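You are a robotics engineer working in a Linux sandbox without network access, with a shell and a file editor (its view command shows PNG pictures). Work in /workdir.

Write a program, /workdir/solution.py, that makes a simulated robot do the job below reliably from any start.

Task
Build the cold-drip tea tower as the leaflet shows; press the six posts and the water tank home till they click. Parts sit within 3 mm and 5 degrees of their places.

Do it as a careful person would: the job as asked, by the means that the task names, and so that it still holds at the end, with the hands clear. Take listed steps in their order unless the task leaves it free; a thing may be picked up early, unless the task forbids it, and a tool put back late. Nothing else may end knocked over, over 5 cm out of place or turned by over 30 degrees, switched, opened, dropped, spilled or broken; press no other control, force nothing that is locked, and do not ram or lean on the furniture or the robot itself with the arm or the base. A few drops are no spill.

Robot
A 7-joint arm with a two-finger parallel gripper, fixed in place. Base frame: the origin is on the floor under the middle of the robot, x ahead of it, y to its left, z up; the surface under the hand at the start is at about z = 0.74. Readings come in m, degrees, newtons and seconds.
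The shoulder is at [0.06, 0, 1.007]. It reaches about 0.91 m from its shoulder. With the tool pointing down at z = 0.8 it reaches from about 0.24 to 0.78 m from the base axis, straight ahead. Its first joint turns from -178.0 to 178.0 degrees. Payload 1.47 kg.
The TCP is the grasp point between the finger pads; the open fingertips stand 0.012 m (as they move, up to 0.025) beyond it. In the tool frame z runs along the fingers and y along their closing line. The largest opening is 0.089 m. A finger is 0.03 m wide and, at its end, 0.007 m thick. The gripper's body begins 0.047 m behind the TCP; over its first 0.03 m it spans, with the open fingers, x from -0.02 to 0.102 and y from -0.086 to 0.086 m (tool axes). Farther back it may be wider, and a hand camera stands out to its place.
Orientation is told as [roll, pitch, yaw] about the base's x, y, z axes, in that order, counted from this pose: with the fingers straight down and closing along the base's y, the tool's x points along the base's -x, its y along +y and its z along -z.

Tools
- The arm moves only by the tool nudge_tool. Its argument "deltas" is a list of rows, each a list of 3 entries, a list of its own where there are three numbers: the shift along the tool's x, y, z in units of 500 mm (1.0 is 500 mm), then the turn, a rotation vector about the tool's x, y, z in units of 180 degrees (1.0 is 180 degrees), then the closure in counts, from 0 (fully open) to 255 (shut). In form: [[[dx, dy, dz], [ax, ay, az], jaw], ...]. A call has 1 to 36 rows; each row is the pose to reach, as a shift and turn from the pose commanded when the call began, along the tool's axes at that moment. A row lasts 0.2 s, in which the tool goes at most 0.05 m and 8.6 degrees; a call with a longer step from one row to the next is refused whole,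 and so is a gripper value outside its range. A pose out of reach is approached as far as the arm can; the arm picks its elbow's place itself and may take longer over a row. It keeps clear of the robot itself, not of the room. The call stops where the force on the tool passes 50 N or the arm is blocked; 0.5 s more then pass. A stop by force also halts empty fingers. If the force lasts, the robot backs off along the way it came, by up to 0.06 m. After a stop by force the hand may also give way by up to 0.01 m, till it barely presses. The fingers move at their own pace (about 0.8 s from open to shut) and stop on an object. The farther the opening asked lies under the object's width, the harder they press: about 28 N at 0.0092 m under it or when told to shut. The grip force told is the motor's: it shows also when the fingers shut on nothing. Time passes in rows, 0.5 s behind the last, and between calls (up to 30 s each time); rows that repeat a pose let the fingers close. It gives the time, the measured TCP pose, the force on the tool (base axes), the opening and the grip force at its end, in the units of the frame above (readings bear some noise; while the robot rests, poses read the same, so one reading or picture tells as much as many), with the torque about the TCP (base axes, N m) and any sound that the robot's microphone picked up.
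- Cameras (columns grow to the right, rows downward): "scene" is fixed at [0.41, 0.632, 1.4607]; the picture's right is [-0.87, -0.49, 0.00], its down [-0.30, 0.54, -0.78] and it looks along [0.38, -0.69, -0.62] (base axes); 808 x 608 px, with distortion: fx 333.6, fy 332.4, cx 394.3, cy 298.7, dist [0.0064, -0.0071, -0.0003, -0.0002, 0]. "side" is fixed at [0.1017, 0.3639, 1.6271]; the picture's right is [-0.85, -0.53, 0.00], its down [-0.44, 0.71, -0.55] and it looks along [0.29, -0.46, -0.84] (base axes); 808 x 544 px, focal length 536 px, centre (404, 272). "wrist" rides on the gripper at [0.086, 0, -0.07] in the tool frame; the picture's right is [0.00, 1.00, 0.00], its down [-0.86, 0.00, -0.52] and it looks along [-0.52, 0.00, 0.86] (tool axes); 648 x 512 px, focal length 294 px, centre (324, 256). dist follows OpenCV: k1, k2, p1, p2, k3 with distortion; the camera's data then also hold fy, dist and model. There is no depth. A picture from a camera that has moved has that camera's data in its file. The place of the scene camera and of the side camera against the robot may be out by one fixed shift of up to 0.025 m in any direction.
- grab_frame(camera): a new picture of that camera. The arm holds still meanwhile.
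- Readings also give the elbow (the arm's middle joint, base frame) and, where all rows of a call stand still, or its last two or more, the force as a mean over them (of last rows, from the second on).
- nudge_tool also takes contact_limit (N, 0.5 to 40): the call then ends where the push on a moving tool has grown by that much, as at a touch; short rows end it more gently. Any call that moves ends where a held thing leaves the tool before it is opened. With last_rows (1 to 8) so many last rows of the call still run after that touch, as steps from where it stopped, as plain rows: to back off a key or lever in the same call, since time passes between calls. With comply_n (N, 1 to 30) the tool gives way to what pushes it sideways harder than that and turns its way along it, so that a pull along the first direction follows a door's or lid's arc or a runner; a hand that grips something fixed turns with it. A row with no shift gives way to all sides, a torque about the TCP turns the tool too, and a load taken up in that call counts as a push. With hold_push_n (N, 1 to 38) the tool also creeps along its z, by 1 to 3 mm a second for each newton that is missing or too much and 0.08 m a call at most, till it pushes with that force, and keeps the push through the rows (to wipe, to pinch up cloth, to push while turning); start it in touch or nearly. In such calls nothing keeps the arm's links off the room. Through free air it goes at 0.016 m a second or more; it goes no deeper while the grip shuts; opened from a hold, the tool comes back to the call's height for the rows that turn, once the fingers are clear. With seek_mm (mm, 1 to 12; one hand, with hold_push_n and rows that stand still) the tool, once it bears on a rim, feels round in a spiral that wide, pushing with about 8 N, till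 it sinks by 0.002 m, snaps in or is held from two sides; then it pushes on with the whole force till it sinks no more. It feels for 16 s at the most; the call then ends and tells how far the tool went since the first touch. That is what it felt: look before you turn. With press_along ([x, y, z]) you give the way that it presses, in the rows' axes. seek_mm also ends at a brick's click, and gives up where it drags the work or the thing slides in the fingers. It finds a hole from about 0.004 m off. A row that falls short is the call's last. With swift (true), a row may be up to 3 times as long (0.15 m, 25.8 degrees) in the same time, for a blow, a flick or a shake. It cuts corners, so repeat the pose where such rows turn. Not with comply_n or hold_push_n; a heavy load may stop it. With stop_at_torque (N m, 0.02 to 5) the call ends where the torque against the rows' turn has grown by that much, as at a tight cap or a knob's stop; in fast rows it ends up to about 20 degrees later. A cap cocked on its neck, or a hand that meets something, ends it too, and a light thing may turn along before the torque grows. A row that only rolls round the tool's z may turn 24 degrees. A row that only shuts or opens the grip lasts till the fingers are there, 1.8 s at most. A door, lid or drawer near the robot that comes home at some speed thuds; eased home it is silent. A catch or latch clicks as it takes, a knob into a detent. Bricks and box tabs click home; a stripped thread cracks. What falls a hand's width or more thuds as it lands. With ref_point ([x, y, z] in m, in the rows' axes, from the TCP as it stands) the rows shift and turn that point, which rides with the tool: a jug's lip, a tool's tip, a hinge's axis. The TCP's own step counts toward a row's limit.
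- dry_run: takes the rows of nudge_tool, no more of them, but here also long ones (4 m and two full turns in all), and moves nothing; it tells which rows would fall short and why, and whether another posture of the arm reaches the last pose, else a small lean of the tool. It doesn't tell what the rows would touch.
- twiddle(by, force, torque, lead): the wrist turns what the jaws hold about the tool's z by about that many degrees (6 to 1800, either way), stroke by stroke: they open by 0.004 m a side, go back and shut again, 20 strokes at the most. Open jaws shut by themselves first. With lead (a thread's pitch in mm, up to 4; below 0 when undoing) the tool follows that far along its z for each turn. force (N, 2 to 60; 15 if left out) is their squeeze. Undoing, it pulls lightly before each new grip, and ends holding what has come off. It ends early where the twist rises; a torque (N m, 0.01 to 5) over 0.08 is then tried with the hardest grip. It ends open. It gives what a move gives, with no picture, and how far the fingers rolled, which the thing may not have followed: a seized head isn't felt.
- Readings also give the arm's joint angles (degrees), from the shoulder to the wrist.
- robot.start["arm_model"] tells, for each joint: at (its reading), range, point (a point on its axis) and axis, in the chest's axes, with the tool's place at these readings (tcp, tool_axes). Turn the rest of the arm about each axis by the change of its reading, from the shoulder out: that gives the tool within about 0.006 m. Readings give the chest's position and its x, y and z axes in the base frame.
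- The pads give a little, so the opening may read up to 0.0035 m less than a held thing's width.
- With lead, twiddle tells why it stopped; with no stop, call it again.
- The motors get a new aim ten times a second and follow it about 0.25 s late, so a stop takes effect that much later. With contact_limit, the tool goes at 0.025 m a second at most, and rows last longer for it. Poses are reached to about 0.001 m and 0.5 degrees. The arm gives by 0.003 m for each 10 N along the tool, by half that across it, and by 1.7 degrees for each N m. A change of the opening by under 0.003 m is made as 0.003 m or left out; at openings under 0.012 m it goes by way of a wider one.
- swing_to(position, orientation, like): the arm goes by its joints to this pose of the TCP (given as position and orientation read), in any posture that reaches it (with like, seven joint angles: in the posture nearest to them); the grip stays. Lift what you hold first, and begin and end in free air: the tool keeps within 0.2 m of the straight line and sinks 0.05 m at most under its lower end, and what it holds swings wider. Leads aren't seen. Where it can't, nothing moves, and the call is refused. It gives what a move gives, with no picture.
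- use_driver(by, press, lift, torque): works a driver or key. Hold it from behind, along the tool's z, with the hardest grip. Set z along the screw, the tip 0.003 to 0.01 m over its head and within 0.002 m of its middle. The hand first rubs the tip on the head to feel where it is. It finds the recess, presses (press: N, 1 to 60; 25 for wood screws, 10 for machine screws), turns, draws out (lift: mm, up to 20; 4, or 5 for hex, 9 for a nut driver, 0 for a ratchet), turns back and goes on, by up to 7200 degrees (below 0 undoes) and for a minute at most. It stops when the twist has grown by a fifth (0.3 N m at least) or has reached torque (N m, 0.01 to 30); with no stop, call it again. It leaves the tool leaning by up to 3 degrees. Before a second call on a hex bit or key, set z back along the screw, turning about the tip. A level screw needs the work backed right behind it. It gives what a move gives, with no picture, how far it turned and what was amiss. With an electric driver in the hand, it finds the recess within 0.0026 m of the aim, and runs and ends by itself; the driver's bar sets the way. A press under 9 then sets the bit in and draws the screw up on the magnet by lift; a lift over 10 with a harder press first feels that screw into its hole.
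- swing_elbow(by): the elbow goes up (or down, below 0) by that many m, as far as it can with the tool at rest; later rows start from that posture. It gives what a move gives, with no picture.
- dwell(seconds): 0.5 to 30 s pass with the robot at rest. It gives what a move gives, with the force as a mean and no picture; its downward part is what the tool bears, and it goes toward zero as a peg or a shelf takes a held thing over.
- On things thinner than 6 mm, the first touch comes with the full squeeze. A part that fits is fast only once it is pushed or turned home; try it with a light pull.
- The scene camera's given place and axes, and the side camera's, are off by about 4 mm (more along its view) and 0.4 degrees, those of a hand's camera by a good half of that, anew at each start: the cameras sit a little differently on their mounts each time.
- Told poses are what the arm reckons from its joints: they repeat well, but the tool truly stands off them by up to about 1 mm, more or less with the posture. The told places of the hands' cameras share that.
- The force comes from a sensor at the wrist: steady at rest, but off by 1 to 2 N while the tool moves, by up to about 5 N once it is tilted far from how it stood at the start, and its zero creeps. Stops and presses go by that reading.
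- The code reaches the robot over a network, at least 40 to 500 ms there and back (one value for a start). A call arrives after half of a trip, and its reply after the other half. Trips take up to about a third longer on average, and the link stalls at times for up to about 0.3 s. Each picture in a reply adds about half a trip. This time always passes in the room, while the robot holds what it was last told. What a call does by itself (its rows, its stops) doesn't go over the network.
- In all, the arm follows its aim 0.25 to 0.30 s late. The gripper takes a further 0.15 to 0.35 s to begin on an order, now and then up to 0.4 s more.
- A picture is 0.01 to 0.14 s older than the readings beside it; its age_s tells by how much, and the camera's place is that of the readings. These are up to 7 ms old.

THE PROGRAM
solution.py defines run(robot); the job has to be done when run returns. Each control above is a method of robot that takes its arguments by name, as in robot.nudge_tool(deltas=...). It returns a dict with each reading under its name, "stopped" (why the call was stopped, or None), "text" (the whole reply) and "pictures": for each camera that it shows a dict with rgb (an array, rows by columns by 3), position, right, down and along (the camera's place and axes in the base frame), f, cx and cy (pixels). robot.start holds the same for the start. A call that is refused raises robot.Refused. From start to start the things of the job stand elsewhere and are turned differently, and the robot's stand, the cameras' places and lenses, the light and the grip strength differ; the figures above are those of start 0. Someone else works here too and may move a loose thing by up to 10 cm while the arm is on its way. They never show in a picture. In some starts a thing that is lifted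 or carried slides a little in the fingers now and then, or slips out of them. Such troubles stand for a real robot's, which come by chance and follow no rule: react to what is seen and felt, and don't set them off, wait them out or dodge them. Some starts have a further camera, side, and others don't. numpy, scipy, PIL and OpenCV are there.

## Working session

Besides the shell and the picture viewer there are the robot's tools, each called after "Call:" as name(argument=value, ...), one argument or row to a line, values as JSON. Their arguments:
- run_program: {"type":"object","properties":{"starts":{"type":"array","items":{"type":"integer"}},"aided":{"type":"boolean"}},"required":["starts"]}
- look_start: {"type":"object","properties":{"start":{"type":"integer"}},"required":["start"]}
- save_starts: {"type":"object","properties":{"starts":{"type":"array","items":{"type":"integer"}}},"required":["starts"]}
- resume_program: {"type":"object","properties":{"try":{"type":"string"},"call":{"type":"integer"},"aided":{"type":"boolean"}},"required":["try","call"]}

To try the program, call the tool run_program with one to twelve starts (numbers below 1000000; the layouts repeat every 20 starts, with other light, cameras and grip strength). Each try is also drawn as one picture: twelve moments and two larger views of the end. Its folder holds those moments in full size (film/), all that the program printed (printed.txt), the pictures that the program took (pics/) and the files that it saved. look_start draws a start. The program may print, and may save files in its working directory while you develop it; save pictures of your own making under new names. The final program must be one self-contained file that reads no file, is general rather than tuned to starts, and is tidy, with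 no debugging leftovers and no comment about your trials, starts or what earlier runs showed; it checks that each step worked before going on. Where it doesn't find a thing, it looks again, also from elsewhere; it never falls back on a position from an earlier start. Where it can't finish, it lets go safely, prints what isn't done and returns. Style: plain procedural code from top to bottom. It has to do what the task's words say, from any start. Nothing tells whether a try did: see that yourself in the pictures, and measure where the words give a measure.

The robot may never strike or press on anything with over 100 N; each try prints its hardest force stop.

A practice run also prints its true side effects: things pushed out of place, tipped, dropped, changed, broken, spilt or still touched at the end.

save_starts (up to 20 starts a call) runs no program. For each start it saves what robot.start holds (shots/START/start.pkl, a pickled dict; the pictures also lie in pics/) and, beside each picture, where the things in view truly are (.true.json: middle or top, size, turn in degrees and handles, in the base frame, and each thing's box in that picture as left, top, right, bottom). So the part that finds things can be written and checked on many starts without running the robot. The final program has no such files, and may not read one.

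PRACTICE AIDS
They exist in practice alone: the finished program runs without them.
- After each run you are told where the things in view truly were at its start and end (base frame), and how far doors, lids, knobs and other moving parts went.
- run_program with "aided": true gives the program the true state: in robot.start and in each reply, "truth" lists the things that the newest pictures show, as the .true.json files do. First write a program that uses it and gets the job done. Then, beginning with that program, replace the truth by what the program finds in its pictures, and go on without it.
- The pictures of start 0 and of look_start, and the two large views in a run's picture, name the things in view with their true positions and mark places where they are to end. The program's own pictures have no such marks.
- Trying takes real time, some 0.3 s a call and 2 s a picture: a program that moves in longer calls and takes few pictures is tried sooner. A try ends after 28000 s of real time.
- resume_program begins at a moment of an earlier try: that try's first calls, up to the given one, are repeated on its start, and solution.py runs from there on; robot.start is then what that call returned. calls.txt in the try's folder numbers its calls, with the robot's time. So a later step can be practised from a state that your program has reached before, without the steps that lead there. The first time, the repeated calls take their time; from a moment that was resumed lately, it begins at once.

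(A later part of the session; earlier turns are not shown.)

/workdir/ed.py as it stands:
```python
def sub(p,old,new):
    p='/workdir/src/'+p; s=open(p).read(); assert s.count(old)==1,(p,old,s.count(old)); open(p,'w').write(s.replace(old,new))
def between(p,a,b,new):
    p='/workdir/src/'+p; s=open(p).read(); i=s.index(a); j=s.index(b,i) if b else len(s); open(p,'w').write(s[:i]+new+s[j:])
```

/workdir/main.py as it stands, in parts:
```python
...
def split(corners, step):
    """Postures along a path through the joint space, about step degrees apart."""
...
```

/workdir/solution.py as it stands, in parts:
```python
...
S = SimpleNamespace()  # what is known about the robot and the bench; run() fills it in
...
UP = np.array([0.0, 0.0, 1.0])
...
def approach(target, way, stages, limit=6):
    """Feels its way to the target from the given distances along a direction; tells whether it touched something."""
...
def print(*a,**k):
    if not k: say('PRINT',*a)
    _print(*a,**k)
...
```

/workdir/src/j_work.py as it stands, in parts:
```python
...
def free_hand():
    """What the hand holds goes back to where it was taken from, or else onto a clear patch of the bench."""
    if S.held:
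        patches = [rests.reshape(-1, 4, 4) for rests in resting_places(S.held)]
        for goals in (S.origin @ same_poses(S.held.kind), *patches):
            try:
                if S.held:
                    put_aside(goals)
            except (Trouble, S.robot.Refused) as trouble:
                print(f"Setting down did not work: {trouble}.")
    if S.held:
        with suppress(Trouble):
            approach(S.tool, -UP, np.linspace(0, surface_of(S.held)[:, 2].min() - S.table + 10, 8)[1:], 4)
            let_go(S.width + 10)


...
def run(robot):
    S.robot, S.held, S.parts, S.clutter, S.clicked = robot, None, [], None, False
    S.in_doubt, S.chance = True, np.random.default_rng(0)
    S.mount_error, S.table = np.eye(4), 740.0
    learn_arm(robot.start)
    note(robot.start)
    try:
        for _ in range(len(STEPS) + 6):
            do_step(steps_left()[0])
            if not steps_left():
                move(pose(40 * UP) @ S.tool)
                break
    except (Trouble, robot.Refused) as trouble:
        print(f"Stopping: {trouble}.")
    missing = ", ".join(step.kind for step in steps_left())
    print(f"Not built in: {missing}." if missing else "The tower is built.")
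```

```bash
cd /workdir; cat src/e_find.py
```

```text
# ---------------------------------------------------------------- finding the parts

# Colour of each skin against the bench's green, as (warmth, purpleness, brightness): middle and spread.
TONES = dict(oak=((0.70, 0.07, -0.15), (0.10, 0.05, 0.30)), walnut=((0.60, 0.22, -0.80), (0.18, 0.07, 0.30)),
             brass=((1.20, -0.50, -0.30), (0.40, 0.22, 0.70)), amber=((0.90, 0.17, -0.50), (0.25, 0.09, 0.18)),
             steel=((0.03, 0.21, -0.25), (0.05, 0.04, 0.30)), blue=((-0.60, 0.48, -0.35), (0.25, 0.14, 0.50)),
             cork=((0.60, 0.08, -0.15), (0.18, 0.05, 0.22)), white=((0.06, 0.20, 0.50), (0.05, 0.05, 0.15)),
             dark=((0.50, 0.10, -1.40), (0.80, 0.40, 0.45)), glass=((0.00, 0.11, 0.08), (0.05, 0.035, 0.20)),
             bench=((0.00, 0.00, -0.15), (0.03, 0.025, 0.50)))
MARKS = {"foot": "oak", "large shelf": "oak", "small shelf": "oak", "thick post": "walnut", "thin post": "walnut",
         "lid": "walnut", "carafe": "cork", "amber glass": "amber", "infuser": "steel", "dish": "blue",
         "nozzle": "brass", "tank": "white"}
TILE, REACH = 60, 930


def tones_of(view):
    red, green, blue = np.log(view.image + np.float32(4), dtype=np.float32).transpose(2, 0, 1)
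    return np.dstack([red - blue, red + blue - 2 * green, green])


def learn_green(views):
    """The bench's colour: the commonest of the greens."""
    tones = np.vstack([tones_of(view)[::4, ::4][view.open[::4, ::4] > 0] for view in views])
    tones = tones[(tones[:, 1] < -0.12) & (np.abs(tones[:, 0]) < 0.3)]
    if len(tones) < 2000:
        raise Trouble("the bench is not in sight")
    S.green = np.median(tones, 0)
    S.green = np.median(tones[norm((tones - S.green)[:, :2]) < 0.05], 0)


def likeness(view, skin):
    """How much each pixel looks like the skin (0 to 255); the hand and the border look like nothing."""
    if skin not in view.kept:
        tones = tones_of(view) - np.float32(S.green)
        bench = norm(tones[..., :2]) < 0.04
        if bench.mean() > 0.05:
            tones[..., 2] -= np.median(tones[bench, 2])
        middle, spread = np.float32(TONES[skin])
        off = cv2.transform(((tones - middle) / spread) ** 2, np.full((1, 3), 0.2))
        view.kept[skin] = np.uint8(255 / (1 + off * off * off)) * view.open
    return view.kept[skin]


def bench_spots(centre, count, step):
    """A square grid of points on the bench."""
    steps = (np.arange(count) - (count - 1) / 2) * step
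    return np.stack(np.meshgrid(centre[0] + steps, centre[1] + steps, [S.table], indexing="ij"), -1)[:, :, 0]


def top_view(views, skin, spots, height):
    """The mean likeness to a skin over the views, at a height above each spot."""
    total, seen = np.zeros((2,) + spots.shape[:-1])
    for view in views:
        points = spots + height * UP
        sees = in_sight(view, points)
        total += sees * pick_pixels(likeness(view, skin), project(view, points)[0])
        seen += sees
    return total / 255 / np.maximum(seen, 1)


def attitudes(kind, any_way):
    """Ways in which a part can rest on the bench, or lean on something, as poses over the origin."""
    shape = SHAPES[kind]
    step = np.degrees(8 / shape.radius)
    if kind in HOLES:
        turns = spin(np.arange(0, 120, step))
        if any_way:
            turns = np.vstack([turns] + [pose(turn=15 * way) @ turns for way in heading(np.arange(0.0, 360, 45))])
    else:
        tilts = np.arange(181.0)
        heights = -apply(pitch(tilts) @ spin(90), shape.edges[:, 0] - shape.middle)[..., 2].min(1)
        tilts = tilts[::15] if any_way else tilts[heights == ndimage.minimum_filter1d(heights, 9)]
        counts = [max(1, int(360 * np.sin(np.radians(tilt)) / step)) for tilt in tilts]
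        turns = np.vstack([spin(np.arange(count) * 360 / count) @ pitch(tilt) @ spin(90)
                           for tilt, count in zip(tilts, counts)])
    poses = turns @ pose(-shape.middle)
    poses[:, 2, 3] -= apply(poses, shape.edges[:, 0])[..., 2].min(1)
    return poses


def edge_likeness(view, slack):
    """How much of an edge lies within slack pixels (0 to 255), in a layer for each of eight directions."""
    if slack not in view.kept:
        square = np.maximum(view.slopes @ np.float32(heading(np.arange(0.0, 360, 45))[:, :2].T), 0)
        layers = cv2.dilate(np.uint8(255 * square / (square + (4 * view.grain) ** 2)), np.ones((2 * slack + 1,) * 2))
        view.kept[slack] = np.ascontiguousarray(layers.transpose(2, 0, 1) * view.open)
    return view.kept[slack]


def layers_of(view, starts, ends):
    """The layer for the direction that each edge has in the view."""
    return np.round(bearing(project(view, ends)[0] - project(view, starts)[0]) / 22.5 + 4).astype(int) % 8


def some_of(samples, usable):
    """Up to 32 usable samples for each pose, and which of the 32 are real."""
    order = np.argsort(~usable, axis=1, kind="stable")[:, :32]
    return samples[order], np.take_along_axis(usable, order, 1)


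def sweep(view, image, points, real, shifts, layers=0):
    """The image's mean (0 to 1) over the real points of each pose, for each shift of that pose."""
    def index(pixels):
        return np.round(pixels).astype(int) @ (1, image.shape[-1])

    moves = index(project(view, points[0, 0] + shifts)[0] - project(view, points[0, 0])[0])
    places = np.where(real, index(project(view, points)[0]) + layers * view.open.size, -image.size)
    totals = image.take(places[..., None] + moves, mode="clip").sum(1, np.uint16)
    return totals / (255 * np.maximum(real.sum(1, keepdims=True), 4))


def neutral(kind):
    """The least colour score of a part that lies against others, where colours say little."""
    return 0.22 if kind in CLEAR else 0.3


def over_foot(points):
    return norm((points - S.parts[0].pose[:3, 3])[..., :2]) < 100 if S.parts else np.zeros(points.shape[:-1], bool)


def colour_scores(kind, poses, shifts, views):
    """How well the part's colours, and their absence round it, match the views: a score per pose and shift."""
    shape = SHAPES[kind]
    shares = np.bincount(shape.skins[(shape.skins != list(SKINS).index("d")) | (kind == "knob")]) ** 0.3
    scores = 0
    for skin in np.flatnonzero(shares):
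        points, normals = shape.faces[np.flatnonzero(shape.skins == skin)[:250]].transpose(1, 0, 2)
        outer = dot(points[:, :2], normals[:, :2]) > -1
        for view in views:
            image = likeness(view, list(SKINS.values())[skin])
            sight = unit(eye_in(poses, view))
            facing = sight @ normals.T
            within, real = some_of(points, (facing > 0.1) | (kind in CLEAR))
            scores = scores + shares[skin] * sweep(view, image, apply(poses, within), real, shifts)
            beyond, real = some_of(points + 6 * normals, (np.abs(facing) < 0.3) & outer)
            rays = beyond + np.linspace(-1, 1, 6)[:, None, None, None] * shape.radius * sight[:, None]
            real &= shape.distance(rays).min(0) > 2
            scores = scores - 0.7 * shares[skin] * sweep(view, image, apply(poses, beyond), real, shifts)
    least = neutral(kind) * over_foot(apply(poses, shape.middle[None]) + shifts)
    return np.maximum(scores / shares.sum() / len(views), least)


def edge_scores(kind, poses, shifts, views):
    """How well the part's edges match the views: a score per pose and shift."""
    scores = 0
    for view in views:
        edges, real = some_of(SHAPES[kind].edges, facing_edges(view, kind, poses))
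        points = apply(poses, edges[:, :, 0])
        layers = layers_of(view, points, apply(poses, edges[:, :, 0] + edges[:, :, 1]))
        slack = int(project(view, points[0, 0])[1] < 350)
        scores = scores + sweep(view, edge_likeness(view, slack), points, real, shifts, layers)
    return scores / len(views)


def best_views(views, point, radius, count):
    """The nearest views that show the space round a point."""
    probes = point + radius * np.vstack([0 * UP, heading(np.arange(0.0, 360, 45))])
    shown = np.array([in_sight(view, probes).mean() for view in views])
    costs = np.array([norm(camera_of(view)[:3, 3] - point) for view in views]) / (shown + 0.01) ** 2
    return [views[k] for k in np.argsort(costs)[:count] if shown[k] > 0.6]


def tilt_of(T):
    return angle_between(T[..., :3, 2], UP)


def turn_to_knob(nozzle, views):
    """Turns the nozzle about its axis to where the views show its knob."""
    turns = nozzle.pose @ spin(np.arange(0.0, 360, 4))
    shifts = np.mgrid[-1:2:2, -1:2:2, -1:2:2].reshape(3, -1).T
    knobs = turns @ KNOB_POSE
    scores = colour_scores("knob", knobs, shifts, views) * edge_scores("knob", knobs, shifts, views)
    nozzle.pose = turns[scores.max(1).argmax()]


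def turned_over(part):
    return part.pose @ pose(2 * part.shape.middle, (180, 0, 0))


def turn_to_holes(large_shelf, views):
    """Turns the large shelf over where the views say so: its inner holes show on the top face only."""
    upright = tilt_of(large_shelf.pose) < 90
    spots = apply(large_shelf.pose, 46 * heading(np.array([0, 120, 240])) + upright * SHELF_HEIGHT * UP)
    wood = np.mean([pick_pixels(likeness(view, "oak"), project(view, spots)[0]) for view in views]) > 128
    if wood == upright:
        large_shelf.pose = turned_over(large_shelf)


def settle_on(part, views, screens):
    """Refines a loose part's pose and tells how well its edges fit."""
    def fit(tilt_play, spreads):
        play = 6, 6, 6, tilt_play, tilt_play, 6 if part.kind in KEYED else 0.01
        return refine([part], views, part.pose @ pose(part.shape.middle), play, spreads, screens)

    fit(8, (5, 3, 2, 1.4))
    if part.kind == "nozzle":
        turn_to_knob(part, views)
    if part.kind == "large shelf":
        turn_to_holes(part, views)
    level = min(tilt_of(part.pose), 180 - tilt_of(part.pose)) < 6
    if level:
        part.pose = levelled(part.pose, middle_of(part))
    return fit(0.01 if level else 8, (2, 1.4, 1, 0.7))


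def levelled(T, pivot):
    """The pose turned about a point so that its z axis is plumb."""
    return pose(pivot) @ pose(turn=np.degrees(np.cross(T[:3, 2], UP * np.sign(T[2, 2])))) @ pose(-pivot) @ T


def rate(part, views, screens):
    """Refines a guessed part and gives it a score from its edges and colours."""
    views = best_views(views, middle_of(part), part.shape.radius, 6)
    part.score = 0.0
    if views:
        edges = settle_on(part, views, screens)
        colours = colour_scores(part.kind, part.pose[None], np.zeros((1, 3)), views)[0, 0]
        colours = max(colours, neutral(part.kind) * (distance_to(screens, surface_of(part)).min() < 3))
        sunk = max(0, S.table - apply(part.pose, part.shape.edges[:, 0])[:, 2].min() - 3)
        part.score = np.sqrt(edges * colours) * min(1, 0.6 + 0.2 * len(views)) - 0.03 * sunk
        part.score *= 1 - 0.04 * (tilt_of(part.pose) > 150)
    if part.score > 0.25:
        shown, whole = (sum(len(visible_edges(view, [part], some)) for view in views) for some in (screens, []))
        part.score *= min(1, shown / whole / 0.6) ** 0.5
    return part.score


def overlaps(part, others, share=0.15):
    """Whether a part takes up the same room as one of the others, and does not just lie on it or under it."""
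    def inside(a, b):
        return all((distance_to([b], surface_of(a, 300) + lift * UP) < 1).mean() > share for lift in (2.5, -2.5))

    return any(inside(part, other) or inside(other, part) for other in others)


def guess_poses(kind, views, centre, radius, any_way):
    """Rough poses in which the views may show a kind of part, on the bench or on the foot, the likeliest first."""
    spots = bench_spots(centre, 10 * (2 * radius // TILE + 1), TILE / 10)
    marked = np.max([top_view(views, MARKS[kind], spots, height) for height in (10, 30, 65)], 0)
    marked = ndimage.uniform_filter((marked > 0.3) * 1.0, 16)[5::10, 5::10] > 0.01
    bench = ndimage.uniform_filter(top_view(views, "bench", spots, 0), 34)[5::10, 5::10] > 0.1
    tiles = spots[5::10, 5::10]
    tiles = np.vstack([tiles[marked & bench], tiles[over_foot(tiles) & (kind != "foot")] + 22 * UP])
    poses = attitudes(kind, any_way)
    shifts = np.mgrid[-28:32:4, -28:32:4, :17:8].reshape(3, -1).T
    guesses = []
    for tile in tiles[norm((tiles - centre)[:, :2]) < radius]:
        chosen = best_views(views, tile + 30 * UP, 30, 4)
        scores = colour_scores(kind, pose(tile) @ poses, shifts, chosen) if chosen else np.zeros(1)
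        if scores.max() > 0.15:
            scores = np.sqrt(scores * edge_scores(kind, pose(tile) @ poses, shifts, chosen)) - 0.002 * shifts[:, 2]
            peaks = ndimage.maximum_filter(scores.reshape(-1, 15, 15, 3), (1, 9, 9, 5))
            scores *= scores == peaks.reshape(scores.shape)
            for best in {scores[0].argmax(), *np.argsort(-scores, None)[:8 if radius == REACH else 40]}:
                turn, shift = divmod(best, len(shifts))
                guesses.append((scores[turn, shift], pose(tile + shifts[shift]) @ poses[turn]))
    return [T for _, T in sorted(guesses, key=lambda guess: -guess[0])]


def search(kind, views, known, centre, radius, any_way=False):
    """The likeliest poses of a kind of part within a radius of a point, as scored parts, the best first."""
    tried, found = [], []
    for guess in guess_poses(kind, views, centre, radius, any_way):
        part = make_part(kind, guess)
        beside = [angle_between(axis, guess[:3, 2]) for middle, axis in tried if norm(middle - middle_of(part)) < 25]
        if len(beside) >= (5 if radius == REACH else 12) or min(beside, default=90) < 10 or overlaps(part, known, 0.35):
            continue
        tried.append((middle_of(part), guess[:3, 2]))
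        if rate(part, views, known) > 0.1 and not overlaps(part, known):
            found.append(part)
        if len(tried) >= (30 if "post" in kind else 16):
            break
    if "post" in kind:  # its two ends are easily mixed up
        for part in sorted(found, key=lambda part: -part.score)[:3]:
            reverse = make_part(kind, turned_over(part))
            if rate(reverse, views, known) > part.score and not overlaps(reverse, known):
                found.append(reverse)
    return sorted(found, key=lambda part: -part.score)
```

```bash
cd /workdir; cp -r src src_v24; python - <<'E'
from ed import *
f='src/j_work.py'
s=open(f).read()
print(s.count("except (Trouble, S.robot.Refused) as trouble"))
s=s.replace("except (Trouble, S.robot.Refused) as trouble","except S.mishaps as trouble").replace("except (Trouble, robot.Refused) as trouble","except S.mishaps as trouble")
s=s.replace("""    S.mount_error, S.table = np.eye(4), 740.0
""","""    S.mount_error, S.table = np.eye(4), 740.0
    S.mishaps = Trouble, robot.Refused, ValueError  # the last where the pictures show too little to reckon with
""")
s=s.replace("""        with suppress(Trouble):
            approach(S.tool, -UP""","""        with suppress(*S.mishaps):
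            approach(S.tool, -UP""")
open(f,'w').write(s)
E
sh build.sh; awk 'length>120' solution.py; wc solution.py; tail -50 solution.py; grep -n -E "open\(|pickle|truth|import" solution.py; cp solution.py final_a.py
```

```text
2
 1731 10738 81859 solution.py
                    put_aside(goals)
            except S.mishaps as trouble:
                print(f"Setting down did not work: {trouble}.")
    if S.held:
        with suppress(*S.mishaps):
            approach(S.tool, -UP, np.linspace(0, surface_of(S.held)[:, 2].min() - S.table + 10, 8)[1:], 4)
            let_go(S.width + 10)


def steps_left():
    return [step for step in STEPS if not any(part.step is step for part in S.parts)]


def do_step(step):
    """Works on a step while it is the next one; where it keeps going wrong, the whole bench is looked over anew."""
    S.clicked, S.failures, S.bumps = False, 0, []
    for _ in range(20):
        try:
            if S.in_doubt:
                take_stock()
            work_on(step)
        except S.mishaps as trouble:
            print(f"Trying again: {trouble}.")
            S.failures += 1
            free_hand()
            S.in_doubt = S.failures % 3 == 0 or len(S.parts) <= len(STEPS)
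        if not any(first is step for first in steps_left()[:1]):
            return
        if S.failures == 8:
            break
    raise Trouble(f"the {step.kind} could not be put in")


def run(robot):
    S.robot, S.held, S.parts, S.clutter, S.clicked = robot, None, [], None, False
    S.in_doubt, S.chance = True, np.random.default_rng(0)
    S.mount_error, S.table = np.eye(4), 740.0
    S.mishaps = Trouble, robot.Refused, ValueError  # the last where the pictures show too little to reckon with
    learn_arm(robot.start)
    note(robot.start)
    try:
        for _ in range(len(STEPS) + 6):
            do_step(steps_left()[0])
            if not steps_left():
                move(pose(40 * UP) @ S.tool)
                break
    except S.mishaps as trouble:
        print(f"Stopping: {trouble}.")
    missing = ", ".join(step.kind for step in steps_left())
    print(f"Not built in: {missing}." if missing else "The tower is built.")
5:import warnings
6:from contextlib import suppress
7:from itertools import product
8:from types import SimpleNamespace
10:import cv2
11:import numpy as np
12:from scipy import ndimage
13:from scipy.spatial import cKDTree
14:from scipy.spatial.transform import Rotation
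```

Call:
run_program(
  starts=[1000,1004,1006,1010,1013,1018],
  aided=false,
)

```text
start 1000: the program ran to its end; ended at 2439 s after 1196 calls; force stops 0; side effects: none; picture: runs/026_start1000/film.png
truly, at the start (base frame, m): tower foot middle [0.421, -0.123, 0.751], turned 174.0 degrees; small carafe middle [0.271, -0.059, 0.779], turned 133.0 degrees; large oak shelf middle [0.541, 0.153, 0.747], turned 16.0 degrees; amber brewing glass middle [0.599, -0.298, 0.775], turned -60.0 degrees; steel infuser middle [0.354, -0.485, 0.763], turned 58.0 degrees; drip dish middle [0.442, -0.498, 0.748], turned 6.0 degrees; small oak shelf middle [0.397, -0.311, 0.747], turned 137.0 degrees; drip nozzle middle [0.233, -0.514, 0.761], turned 136.0 degrees; tank lid middle [0.272, -0.224, 0.753], turned 180.0 degrees; thick post middle [0.333, 0.198, 0.808], turned -82.0 degrees; thick post middle [0.34, 0.146, 0.808], turned -82.0 degrees; thick post middle [0.347, 0.095, 0.808], turned -82.0 degrees; thin post middle [0.277, 0.19, 0.8], turned -82.0 degrees; thin post middle [0.284, 0.138, 0.8], turned -82.0 degrees; thin post middle [0.292, 0.087, 0.8], turned -82.0 degrees; water tank middle [0.267, -0.371, 0.769], turned -26.0 degrees
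truly, at the end (base frame, m): tower foot middle [0.421, -0.123, 0.751], turned 174.0 degrees; small carafe middle [0.422, -0.122, 0.794], turned 127.0 degrees; large oak shelf middle [0.437, -0.116, 0.868], turned -66.0 degrees; amber brewing glass middle [0.421, -0.124, 0.888], turned -3.0 degrees; steel infuser middle [0.421, -0.123, 0.911], turned 119.0 degrees; drip dish middle [0.422, -0.123, 0.936], turned -14.0 degrees; small oak shelf middle [0.42, -0.135, 0.965], turned 174.0 degrees; drip nozzle middle [0.422, -0.118, 0.972], turned 167.0 degrees; tank lid middle [0.421, -0.123, 1.058], turned -126.0 degrees; thick post middle [0.483, -0.095, 0.812], turned -147.0 degrees; thick post middle [0.414, -0.191, 0.812], turned 166.0 degrees; thick post middle [0.366, -0.083, 0.812], turned -87.0 degrees; thin post middle [0.384, -0.096, 0.917], turned -13.0 degrees; thin post middle [0.416, -0.169, 0.917], turned 153.0 degrees; thin post middle [0.463, -0.104, 0.917], turned -118.0 degrees; water tank middle [0.421, -0.124, 1.016], turned -88.0 degrees
Trying again: the carafe is not to be found.
Trying again: the carafe is not to be found.
Trying again: the carafe is not in sight.
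Trying again: the infuser slipped out of the fingers.
The tower is built.

start 1004: the program ran to its end; ended at 1860 s after 1165 calls; force stops 0; side effects: none; picture: runs/026_start1004/film.png
truly, at the start (base frame, m): tower foot middle [0.477, 0.331, 0.751], turned -51.0 degrees; small carafe middle [0.287, 0.297, 0.779], turned 111.0 degrees; large oak shelf middle [0.33, 0.508, 0.747], turned 133.0 degrees; amber brewing glass middle [0.698, 0.27, 0.775], turned 85.0 degrees; steel infuser middle [0.833, 0.051, 0.763], turned -70.0 degrees; drip dish middle [0.406, 0.059, 0.748], turned -109.0 degrees; small oak shelf middle [0.533, -0.026, 0.747], turned 125.0 degrees; drip nozzle middle [0.737, 0.141, 0.753], turned 146.0 degrees; tank lid middle [0.382, 0.19, 0.753], turned 79.0 degrees; thick post middle [0.198, 0.473, 0.808], turned -63.0 degrees; thick post middle [0.221, 0.427, 0.808], turned -63.0 degrees; thick post middle [0.245, 0.381, 0.808], turned -63.0 degrees; thin post middle [0.148, 0.448, 0.8], turned -63.0 degrees; thin post middle [0.172, 0.401, 0.8], turned -63.0 degrees; thin post middle [0.195, 0.355, 0.8], turned -63.0 degrees; water tank middle [0.568, 0.08, 0.768], turned 26.0 degrees
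truly, at the end (base frame, m): tower foot middle [0.477, 0.331, 0.751], turned -51.0 degrees; small carafe middle [0.477, 0.331, 0.794], turned 130.0 degrees; large oak shelf middle [0.46, 0.337, 0.868], turned 69.0 degrees; amber brewing glass middle [0.477, 0.331, 0.888], turned 79.0 degrees; steel infuser middle [0.478, 0.331, 0.911], turned -76.0 degrees; drip dish middle [0.477, 0.331, 0.936], turned -44.0 degrees; small oak shelf middle [0.478, 0.319, 0.965], turned -171.0 degrees; drip nozzle middle [0.48, 0.328, 0.972], turned 66.0 degrees; tank lid middle [0.476, 0.331, 1.058], turned 133.0 degrees; thick post middle [0.488, 0.264, 0.812], turned -165.0 degrees; thick post middle [0.413, 0.355, 0.812], turned -54.0 degrees; thick post middle [0.53, 0.374, 0.812], turned -69.0 degrees; thin post middle [0.484, 0.285, 0.917], turned 140.0 degrees; thin post middle [0.434, 0.347, 0.917], turned -9.0 degrees; thin post middle [0.512, 0.36, 0.917], turned -144.0 degrees; water tank middle [0.475, 0.331, 1.016], turned 26.0 degrees
Trying again: the infuser has come off the tower.
The tower is built.

start 1006: the program ran to its end; ended at 1429 s after 901 calls; force stops 0; side effects: none; picture: runs/026_start1006/film.png
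truly, at the start (base frame, m): tower foot middle [0.417, 0.422, 0.751], turned -53.0 degrees; small carafe middle [0.234, 0.328, 0.779], turned -58.0 degrees; large oak shelf middle [0.321, 0.663, 0.747], turned -127.0 degrees; amber brewing glass middle [0.423, 0.219, 0.775], turned 102.0 degrees; steel infuser middle [0.875, 0.228, 0.763], turned 44.0 degrees; drip dish middle [0.537, 0.086, 0.748], turned 105.0 degrees; small oak shelf middle [0.678, 0.07, 0.747], turned 135.0 degrees; drip nozzle middle [0.774, 0.348, 0.761], turned 39.0 degrees; tank lid middle [0.56, 0.252, 0.753], turned -123.0 degrees; thick post middle [0.119, 0.556, 0.808], turned -32.0 degrees; thick post middle [0.163, 0.529, 0.808], turned -32.0 degrees; thick post middle [0.207, 0.502, 0.808], turned -32.0 degrees; thin post middle [0.089, 0.509, 0.8], turned -32.0 degrees; thin post middle [0.134, 0.481, 0.8], turned -32.0 degrees; thin post middle [0.178, 0.454, 0.8], turned -32.0 degrees; water tank middle [0.629, 0.166, 0.769], turned 110.0 degrees
truly, at the end (base frame, m): tower foot middle [0.418, 0.423, 0.751], turned -53.0 degrees; small carafe middle [0.418, 0.422, 0.794], turned -35.0 degrees; large oak shelf middle [0.432, 0.434, 0.868], turned -53.0 degrees; amber brewing glass middle [0.419, 0.423, 0.888], turned 152.0 degrees; steel infuser middle [0.418, 0.422, 0.911], turned 142.0 degrees; drip dish middle [0.418, 0.422, 0.936], turned 142.0 degrees; small oak shelf middle [0.419, 0.411, 0.965], turned -173.0 degrees; drip nozzle middle [0.423, 0.421, 0.972], turned 67.0 degrees; tank lid middle [0.418, 0.423, 1.058], turned -130.0 degrees; thick post middle [0.472, 0.464, 0.812], turned -69.0 degrees; thick post middle [0.426, 0.355, 0.812], turned 20.0 degrees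; thick post middle [0.355, 0.449, 0.812], turned -39.0 degrees; thin post middle [0.424, 0.377, 0.917], turned 156.0 degrees; thin post middle [0.376, 0.441, 0.917], turned -24.0 degrees; thin post middle [0.455, 0.451, 0.917], turned -130.0 degrees; water tank middle [0.418, 0.423, 1.016], turned -7.0 degrees
Trying again: the tank slipped out of the fingers.
The tower is built.

start 1010: the program ran to its end; ended at 1724 s after 1003 calls; force stops 0; side effects: none; picture: runs/026_start1010/film.png
truly, at the start (base frame, m): tower foot middle [0.403, 0.441, 0.751], turned 68.0 degrees; small carafe middle [0.174, 0.38, 0.779], turned -25.0 degrees; large oak shelf middle [0.247, 0.638, 0.747], turned -58.0 degrees; amber brewing glass middle [0.74, 0.342, 0.765], turned -55.0 degrees; steel infuser middle [0.577, 0.014, 0.763], turned -53.0 degrees; drip dish middle [0.378, 0.155, 0.748], turned -67.0 degrees; small oak shelf middle [0.517, 0.189, 0.747], turned -40.0 degrees; drip nozzle middle [0.823, 0.363, 0.753], turned 109.0 degrees; tank lid middle [0.246, 0.28, 0.753], turned -174.0 degrees; thick post middle [0.098, 0.558, 0.808], turned -51.0 degrees; thick post middle [0.13, 0.517, 0.808], turned -51.0 degrees; thick post middle [0.163, 0.477, 0.808], turned -51.0 degrees; thin post middle [0.054, 0.523, 0.8], turned -51.0 degrees; thin post middle [0.087, 0.483, 0.8], turned -51.0 degrees; thin post middle [0.119, 0.442, 0.8], turned -51.0 degrees; water tank middle [0.524, 0.194, 0.784], turned -4.0 degrees
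truly, at the end (base frame, m): tower foot middle [0.403, 0.441, 0.751], turned 68.0 degrees; small carafe middle [0.403, 0.441, 0.794], turned -18.0 degrees; large oak shelf middle [0.417, 0.452, 0.868], turned -52.0 degrees; amber brewing glass middle [0.403, 0.442, 0.888], turned -176.0 degrees; steel infuser middle [0.403, 0.442, 0.911], turned -30.0 degrees; drip dish middle [0.403, 0.442, 0.936], turned -74.0 degrees; small oak shelf middle [0.392, 0.446, 0.965], turned 68.0 degrees; drip nozzle middle [0.403, 0.448, 0.972], turned -175.0 degrees; tank lid middle [0.403, 0.441, 1.058], turned 133.0 degrees; thick post middle [0.456, 0.483, 0.812], turned -59.0 degrees; thick post middle [0.34, 0.466, 0.812], turned -44.0 degrees; thick post middle [0.412, 0.373, 0.812], turned 1.0 degrees; thin post middle [0.409, 0.396, 0.917], turned 152.0 degrees; thin post middle [0.36, 0.459, 0.917], turned -14.0 degrees; thin post middle [0.439, 0.47, 0.917], turned -149.0 degrees; water tank middle [0.404, 0.442, 1.016], turned -60.0 degrees
The tower is built.

start 1013: the program ran to its end; ended at 1353 s after 816 calls; force stops 0; side effects: none; picture: runs/026_start1013/film.png
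truly, at the start (base frame, m): tower foot middle [0.473, 0.449, 0.751], turned 141.0 degrees; small carafe middle [0.223, 0.395, 0.779], turned 20.0 degrees; large oak shelf middle [0.254, 0.591, 0.747], turned 28.0 degrees; amber brewing glass middle [0.743, 0.332, 0.775], turned 119.0 degrees; steel infuser middle [0.766, 0.065, 0.763], turned 145.0 degrees; drip dish middle [0.679, 0.134, 0.748], turned -80.0 degrees; small oak shelf middle [0.464, 0.141, 0.747], turned 138.0 degrees; drip nozzle middle [0.823, 0.368, 0.761], turned 136.0 degrees; tank lid middle [0.315, 0.268, 0.753], turned 178.0 degrees; thick post middle [0.093, 0.534, 0.808], turned -36.0 degrees; thick post middle [0.135, 0.504, 0.808], turned -36.0 degrees; thick post middle [0.177, 0.473, 0.808], turned -36.0 degrees; thin post middle [0.06, 0.489, 0.8], turned -36.0 degrees; thin post middle [0.102, 0.459, 0.8], turned -36.0 degrees; thin post middle [0.144, 0.428, 0.8], turned -36.0 degrees; water tank middle [0.616, 0.23, 0.769], turned -149.0 degrees
truly, at the end (base frame, m): tower foot middle [0.473, 0.449, 0.751], turned 141.0 degrees; small carafe middle [0.474, 0.45, 0.794], turned 38.0 degrees; large oak shelf middle [0.467, 0.465, 0.868], turned 21.0 degrees; amber brewing glass middle [0.471, 0.446, 0.91], turned 24.0 degrees; steel infuser middle [0.766, 0.065, 0.763], turned 145.0 degrees; drip dish middle [0.679, 0.134, 0.748], turned -80.0 degrees; small oak shelf middle [0.464, 0.141, 0.747], turned 138.0 degrees; drip nozzle middle [0.823, 0.368, 0.761], turned 136.0 degrees; tank lid middle [0.315, 0.268, 0.753], turned 178.0 degrees; thick post middle [0.43, 0.396, 0.812], turned -140.0 degrees; thick post middle [0.54, 0.439, 0.812], turned -121.0 degrees; thick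 post middle [0.448, 0.513, 0.812], turned -62.0 degrees; thin post middle [0.06, 0.489, 0.8], turned -36.0 degrees; thin post middle [0.102, 0.458, 0.8], turned -36.0 degrees; thin post middle [0.144, 0.428, 0.8], turned -36.0 degrees; water tank middle [0.616, 0.23, 0.769], turned -149.0 degrees
Trying again: the amber glass is no longer where it was.
Trying again: the amber glass does not sit in its place.
Trying again: the amber glass is not in sight.
Trying again: the hand met something on its way to the amber glass.
Trying again: the hand met something on its way to the amber glass.
Trying again: the fingers did not close on the amber glass.
Trying again: the fingers did not close on the amber glass.
Trying again: the fingers did not close on the amber glass.
Stopping: the amber glass could not be put in.
Not built in: amber glass, infuser, dish, thin post, thin post, thin post, small shelf, nozzle, tank, lid.

start 1018: the program ran to its end; ended at 2801 s after 1605 calls; force stops 0; side effects: none; picture: runs/026_start1018/film.png
truly, at the start (base frame, m): tower foot middle [0.414, 0.418, 0.751], turned 59.0 degrees; small carafe middle [0.238, 0.357, 0.779], turned -104.0 degrees; large oak shelf middle [0.243, 0.634, 0.747], turned 18.0 degrees; amber brewing glass middle [0.53, 0.516, 0.775], turned -28.0 degrees; steel infuser middle [0.687, 0.127, 0.763], turned -65.0 degrees; drip dish middle [0.424, 0.144, 0.748], turned -45.0 degrees; small oak shelf middle [0.536, 0.248, 0.747], turned 59.0 degrees; drip nozzle middle [0.675, 0.404, 0.761], turned 141.0 degrees; tank lid middle [0.349, 0.237, 0.753], turned 58.0 degrees; thick post middle [0.102, 0.551, 0.808], turned -41.0 degrees; thick post middle [0.141, 0.517, 0.808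], turned -41.0 degrees; thick post middle [0.18, 0.482, 0.808], turned -41.0 degrees; thin post middle [0.065, 0.509, 0.8], turned -41.0 degrees; thin post middle [0.104, 0.475, 0.8], turned -41.0 degrees; thin post middle [0.143, 0.44, 0.8], turned -41.0 degrees; water tank middle [0.59, 0.06, 0.769], turned -152.0 degrees
truly, at the end (base frame, m): tower foot middle [0.414, 0.418, 0.751], turned 59.0 degrees; small carafe middle [0.414, 0.418, 0.794], turned -135.0 degrees; large oak shelf middle [0.429, 0.426, 0.868], turned -61.0 degrees; amber brewing glass middle [0.414, 0.418, 0.888], turned -74.0 degrees; steel infuser middle [0.414, 0.419, 0.911], turned -33.0 degrees; drip dish middle [0.413, 0.42, 0.936], turned -29.0 degrees; small oak shelf middle [0.536, 0.248, 0.747], turned 59.0 degrees; drip nozzle middle [0.675, 0.404, 0.761], turned 141.0 degrees; tank lid middle [0.451, 0.175, 0.753], turned -166.0 degrees; thick post middle [0.473, 0.451, 0.812], turned -71.0 degrees; thick post middle [0.355, 0.453, 0.812], turned -42.0 degrees; thick post middle [0.413, 0.35, 0.812], turned -12.0 degrees; thin post middle [0.411, 0.37, 0.922], turned 148.0 degrees; thin post middle [0.374, 0.441, 0.917], turned -26.0 degrees; thin post middle [0.454, 0.439, 0.917], turned -145.0 degrees; water tank middle [0.59, 0.06, 0.769], turned -152.0 degrees
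Trying again: the thin post does not sit in its place.
Trying again: the thin post is not in sight.
Trying again: the thin post is not in sight.
Trying again: the thin post is not in sight.
Trying again: the thin post is not in sight.
Trying again: the thin post is not in sight.
Trying again: the thin post is no longer where it was.
Trying again: the thin post is not in sight.
Stopping: the thin post could not be put in.
Not built in: thin post, small shelf, nozzle, tank, lid.
```

View /workdir/runs/026_start1013/film.png

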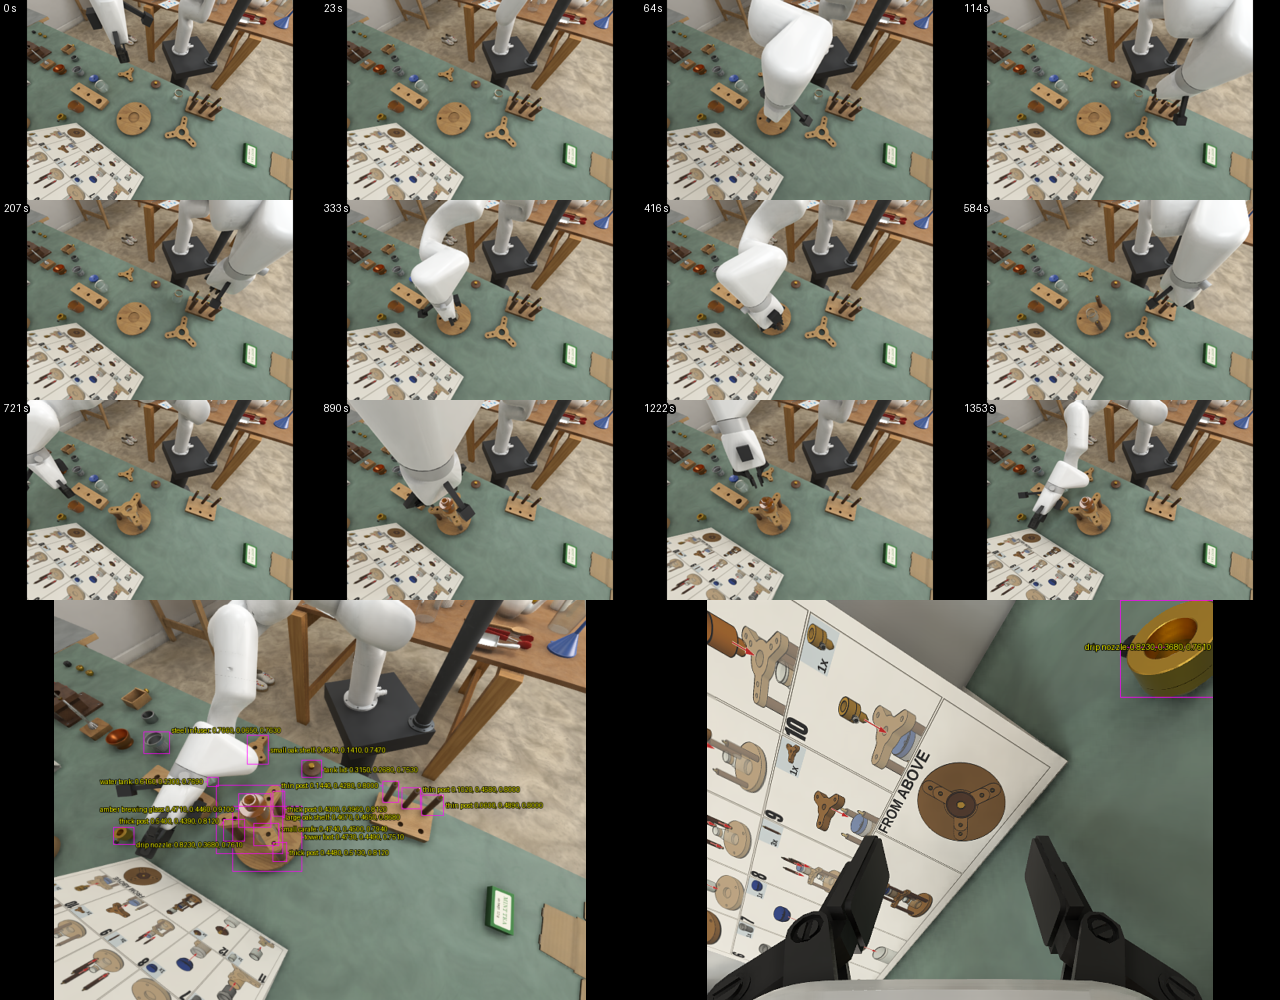

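```bash
cd /workdir; ls runs/026_start1013 ; ls runs/026_start1013/pics | grep png | sort -n | tr '\n' ' '; cat runs/026_start1013/pics/$(ls runs/026_start1013/pics | grep json | sort -n | tail -1)
```

```text
calls.txt
film
film.png
pics
printed.txt
solution.py
000_scene.png 000_side.png 000_wrist.png 006_wrist.png 009_wrist.png 013_wrist.png 016_wrist.png 020_wrist.png 023_wrist.png 027_wrist.png 030_wrist.png 034_wrist.png 037_wrist.png 041_wrist.png 044_wrist.png 048_wrist.png 051_wrist.png 055_wrist.png 058_wrist.png 062_wrist.png 066_wrist.png 071_wrist.png 076_wrist.png 081_wrist.png 085_wrist.png 088_wrist.png 092_wrist.png 095_wrist.png 099_wrist.png 102_wrist.png 106_wrist.png 109_wrist.png 113_wrist.png 116_wrist.png 122_wrist.png 125_wrist.png 129_wrist.png 136_wrist.png 143_wrist.png 146_wrist.png 150_wrist.png 153_wrist.png 157_wrist.png 172_wrist.png 180_wrist.png 192_wrist.png 195_wrist.png 198_wrist.png 205_wrist.png 220_wrist.png 227_wrist.png 243_wrist.png 246_wrist.png 249_wrist.png 254_wrist.png 271_wrist.png 278_wrist.png 349_wrist.png 364_wrist.png 368_wrist.png 371_wrist.png 375_wrist.png 393_wrist.png 400_wrist.png 418_wrist.png 422_wrist.png 425_wrist.png 430_wrist.png 445_wrist.png 452_wrist.png 466_wrist.png 471_wrist.png 476_wrist.png 483_wrist.png 486_wrist.png 490_wrist.png 496_wrist.png 510_wrist.png 517_wrist.png 525_wrist.png 532_wrist.png 536_wrist.png 547_wrist.png 551_wrist.png 565_wrist.png 568_wrist.png 574_wrist.png 577_wrist.png 582_wrist.png 585_wrist.png 589_wrist.png 592_wrist.png 596_wrist.png 600_wrist.png 606_wrist.png 612_wrist.png 615_wrist.png 618_wrist.png 621_wrist.png 624_wrist.png 627_wrist.png 630_wrist.png 633_wrist.png 636_wrist.png 639_wrist.png 642_wrist.png 645_wrist.png 648_wrist.png 651_wrist.png 654_wrist.png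 657_wrist.png 660_wrist.png 664_wrist.png 668_wrist.png 673_wrist.png 678_wrist.png 682_wrist.png 686_wrist.png 692_wrist.png 697_wrist.png 703_wrist.png 707_wrist.png 711_wrist.png 720_wrist.png 724_wrist.png 731_wrist.png 750_wrist.png 754_wrist.png 757_wrist.png 760_wrist.png 763_wrist.png 766_wrist.png 769_wrist.png 772_wrist.png 775_wrist.png 778_wrist.png 781_wrist.png 784_wrist.png 787_wrist.png 790_wrist.png 793_wrist.png 796_wrist.png 799_wrist.png 802_wrist.png 806_wrist.png 812_wrist.png 816_wrist.png 819_wrist.png 822_wrist.png 826_wrist.png 832_wrist.png 847_wrist.png 850_wrist.png 856_wrist.png {"position": [0.7263, 0.3463, 0.8946], "right": [0.1367, -0.6234, -0.7699], "down": [-0.979, 0.0335, -0.201], "along": [0.151, 0.7812, -0.6057], "f": 294.3, "cx": 324.0, "cy": 256.0, "age_s": 0.106}
```

```bash
cd /workdir; cat > pm.py <<'E'
import sys,glob,cv2,numpy as np,os
d=glob.glob('/workdir/runs/'+sys.argv[1]+'*')[-1]
a,b=int(sys.argv[2]),int(sys.argv[3]); cols=int(sys.argv[4]) if len(sys.argv)>4 else 4; k=1600/cols/648
fs=sorted((int(os.path.basename(f).split('_')[0]),f) for f in glob.glob(d+'/pics/*wrist.png'))
ims=[]
for n,f in fs:
    if a<=n<=b:
        im=cv2.resize(cv2.imread(f),None,fx=k,fy=k,interpolation=cv2.INTER_AREA); cv2.putText(im,str(n),(3,16),0,.6,(0,255,255),2); ims.append(im)
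while len(ims)%cols: ims.append(0*ims[0])
cv2.imwrite('/workdir/v/m.png',np.vstack([np.hstack(ims[i:i+cols]) for i in range(0,len(ims),cols)]))
E
python pm.py 026_start1013 471 577 4
```

```text
(no output)
```

View /workdir/v/m.png

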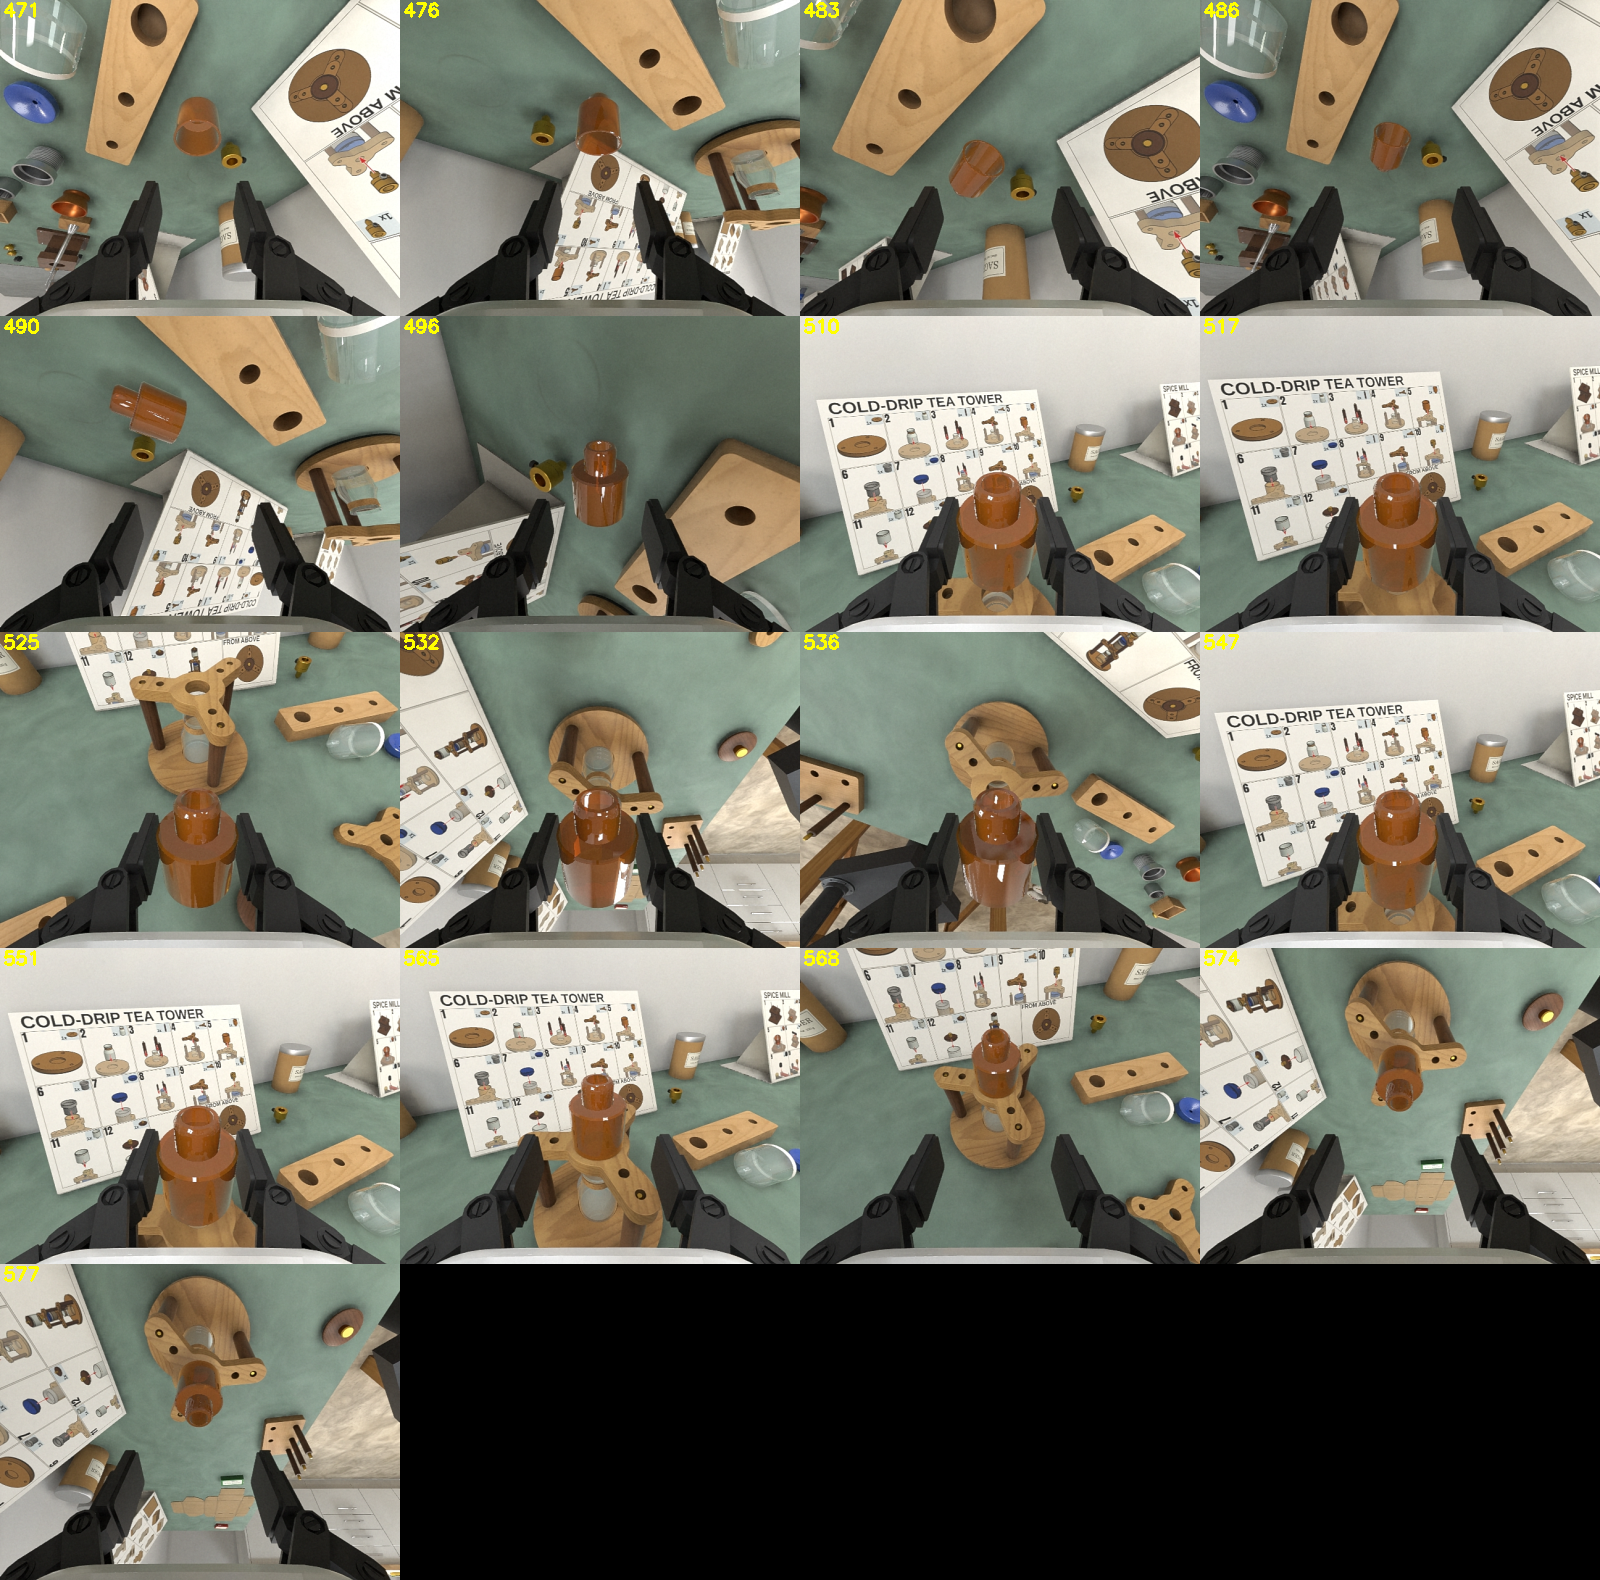

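```bash
cd /workdir; ls runs/026_start1018/pics | grep wrist.png | sort -n | sed 's/_wrist.png//' | tr '\n' ' '; echo; awk '{print $1,$2,$4}' runs/026_start1018/calls.txt | sed -n '760,790p' | tr '\n' ';'; python pm.py 026_start1018 700 900 5
```

```text
000 006 009 013 017 020 024 027 031 034 038 041 045 048 052 055 059 063 067 071 076 081 085 088 093 096 100 103 107 110 114 117 122 125 130 133 137 140 145 154 162 177 180 183 188 203 210 227 230 234 238 254 261 278 281 285 289 304 311 328 332 336 341 359 366 381 385 391 398 413 420 435 438 441 445 463 470 485 489 492 496 514 521 535 540 543 547 566 572 587 590 593 598 614 621 639 642 645 649 669 674 742 813 869 872 877 880 883 886 889 892 895 898 904 909 912 915 919 922 925 928 931 934 937 940 943 946 949 952 955 958 963 968 974 981 986 990 995 1000 1006 1010 1016 1021 1024 1027 1030 1033 1036 1040 1045 1051 1054 1057 1060 1063 1066 1069 1073 1076 1079 1082 1085 1088 1091 1094 1097 1100 1105 1111 1117 1124 1128 1135 1140 1145 1151 1156 1163 1166 1172 1175 1178 1181 1184 1189 1194 1200 1203 1206 1209 1212 1215 1218 1221 1224 1227 1230 1234 1237 1240 1243 1246 1249 1254 1259 1265 1271 1277 1285 1291 1297 1303 1306 1313 1316 1321 1324 1327 1330 1333 1338 1344 1350 1353 1356 1359 1362 1365 1368 1371 1374 1377 1380 1383 1386 1389 1392 1395 1398 1403 1408 1414 1421 1427 1432 1438 1441 1447 1451 1455 1459 1462 1465 1468 1471 1474 1477 1481 1486 1489 1492 1495 1498 1501 1504 1507 1510 1513 1516 1519 1522 1525 1528 1531 1534 1539 1544 1550 1557 1563 1569 1573 1578 1585 1589 1597 1602 1607 1612 1616 1620 1626 1643 1657 1660 1663 1669 
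760 1256.0 nudge_tool;761 1256.9 nudge_tool;762 1257.8 nudge_tool;763 1259.0 dwell;764 1259.3 grab_frame;765 1260.9 nudge_tool;766 1261.8 nudge_tool;767 1262.7 nudge_tool;768 1263.7 nudge_tool;769 1265.0 nudge_tool;770 1266.2 nudge_tool;771 1267.7 nudge_tool;772 1269.7 nudge_tool;773 1270.8 nudge_tool;774 1271.7 nudge_tool;775 1272.6 nudge_tool;776 1273.5 nudge_tool;777 1274.4 nudge_tool;778 1276.0 nudge_tool;779 1277.1 nudge_tool;780 1278.7 nudge_tool;781 1280.6 nudge_tool;782 1281.8 nudge_tool;783 1282.7 nudge_tool;784 1283.6 nudge_tool;785 1284.5 nudge_tool;786 1285.5 nudge_tool;787 1286.8 nudge_tool;788 1288.2 nudge_tool;789 1289.9 nudge_tool;790 1291.9 nudge_tool;
```

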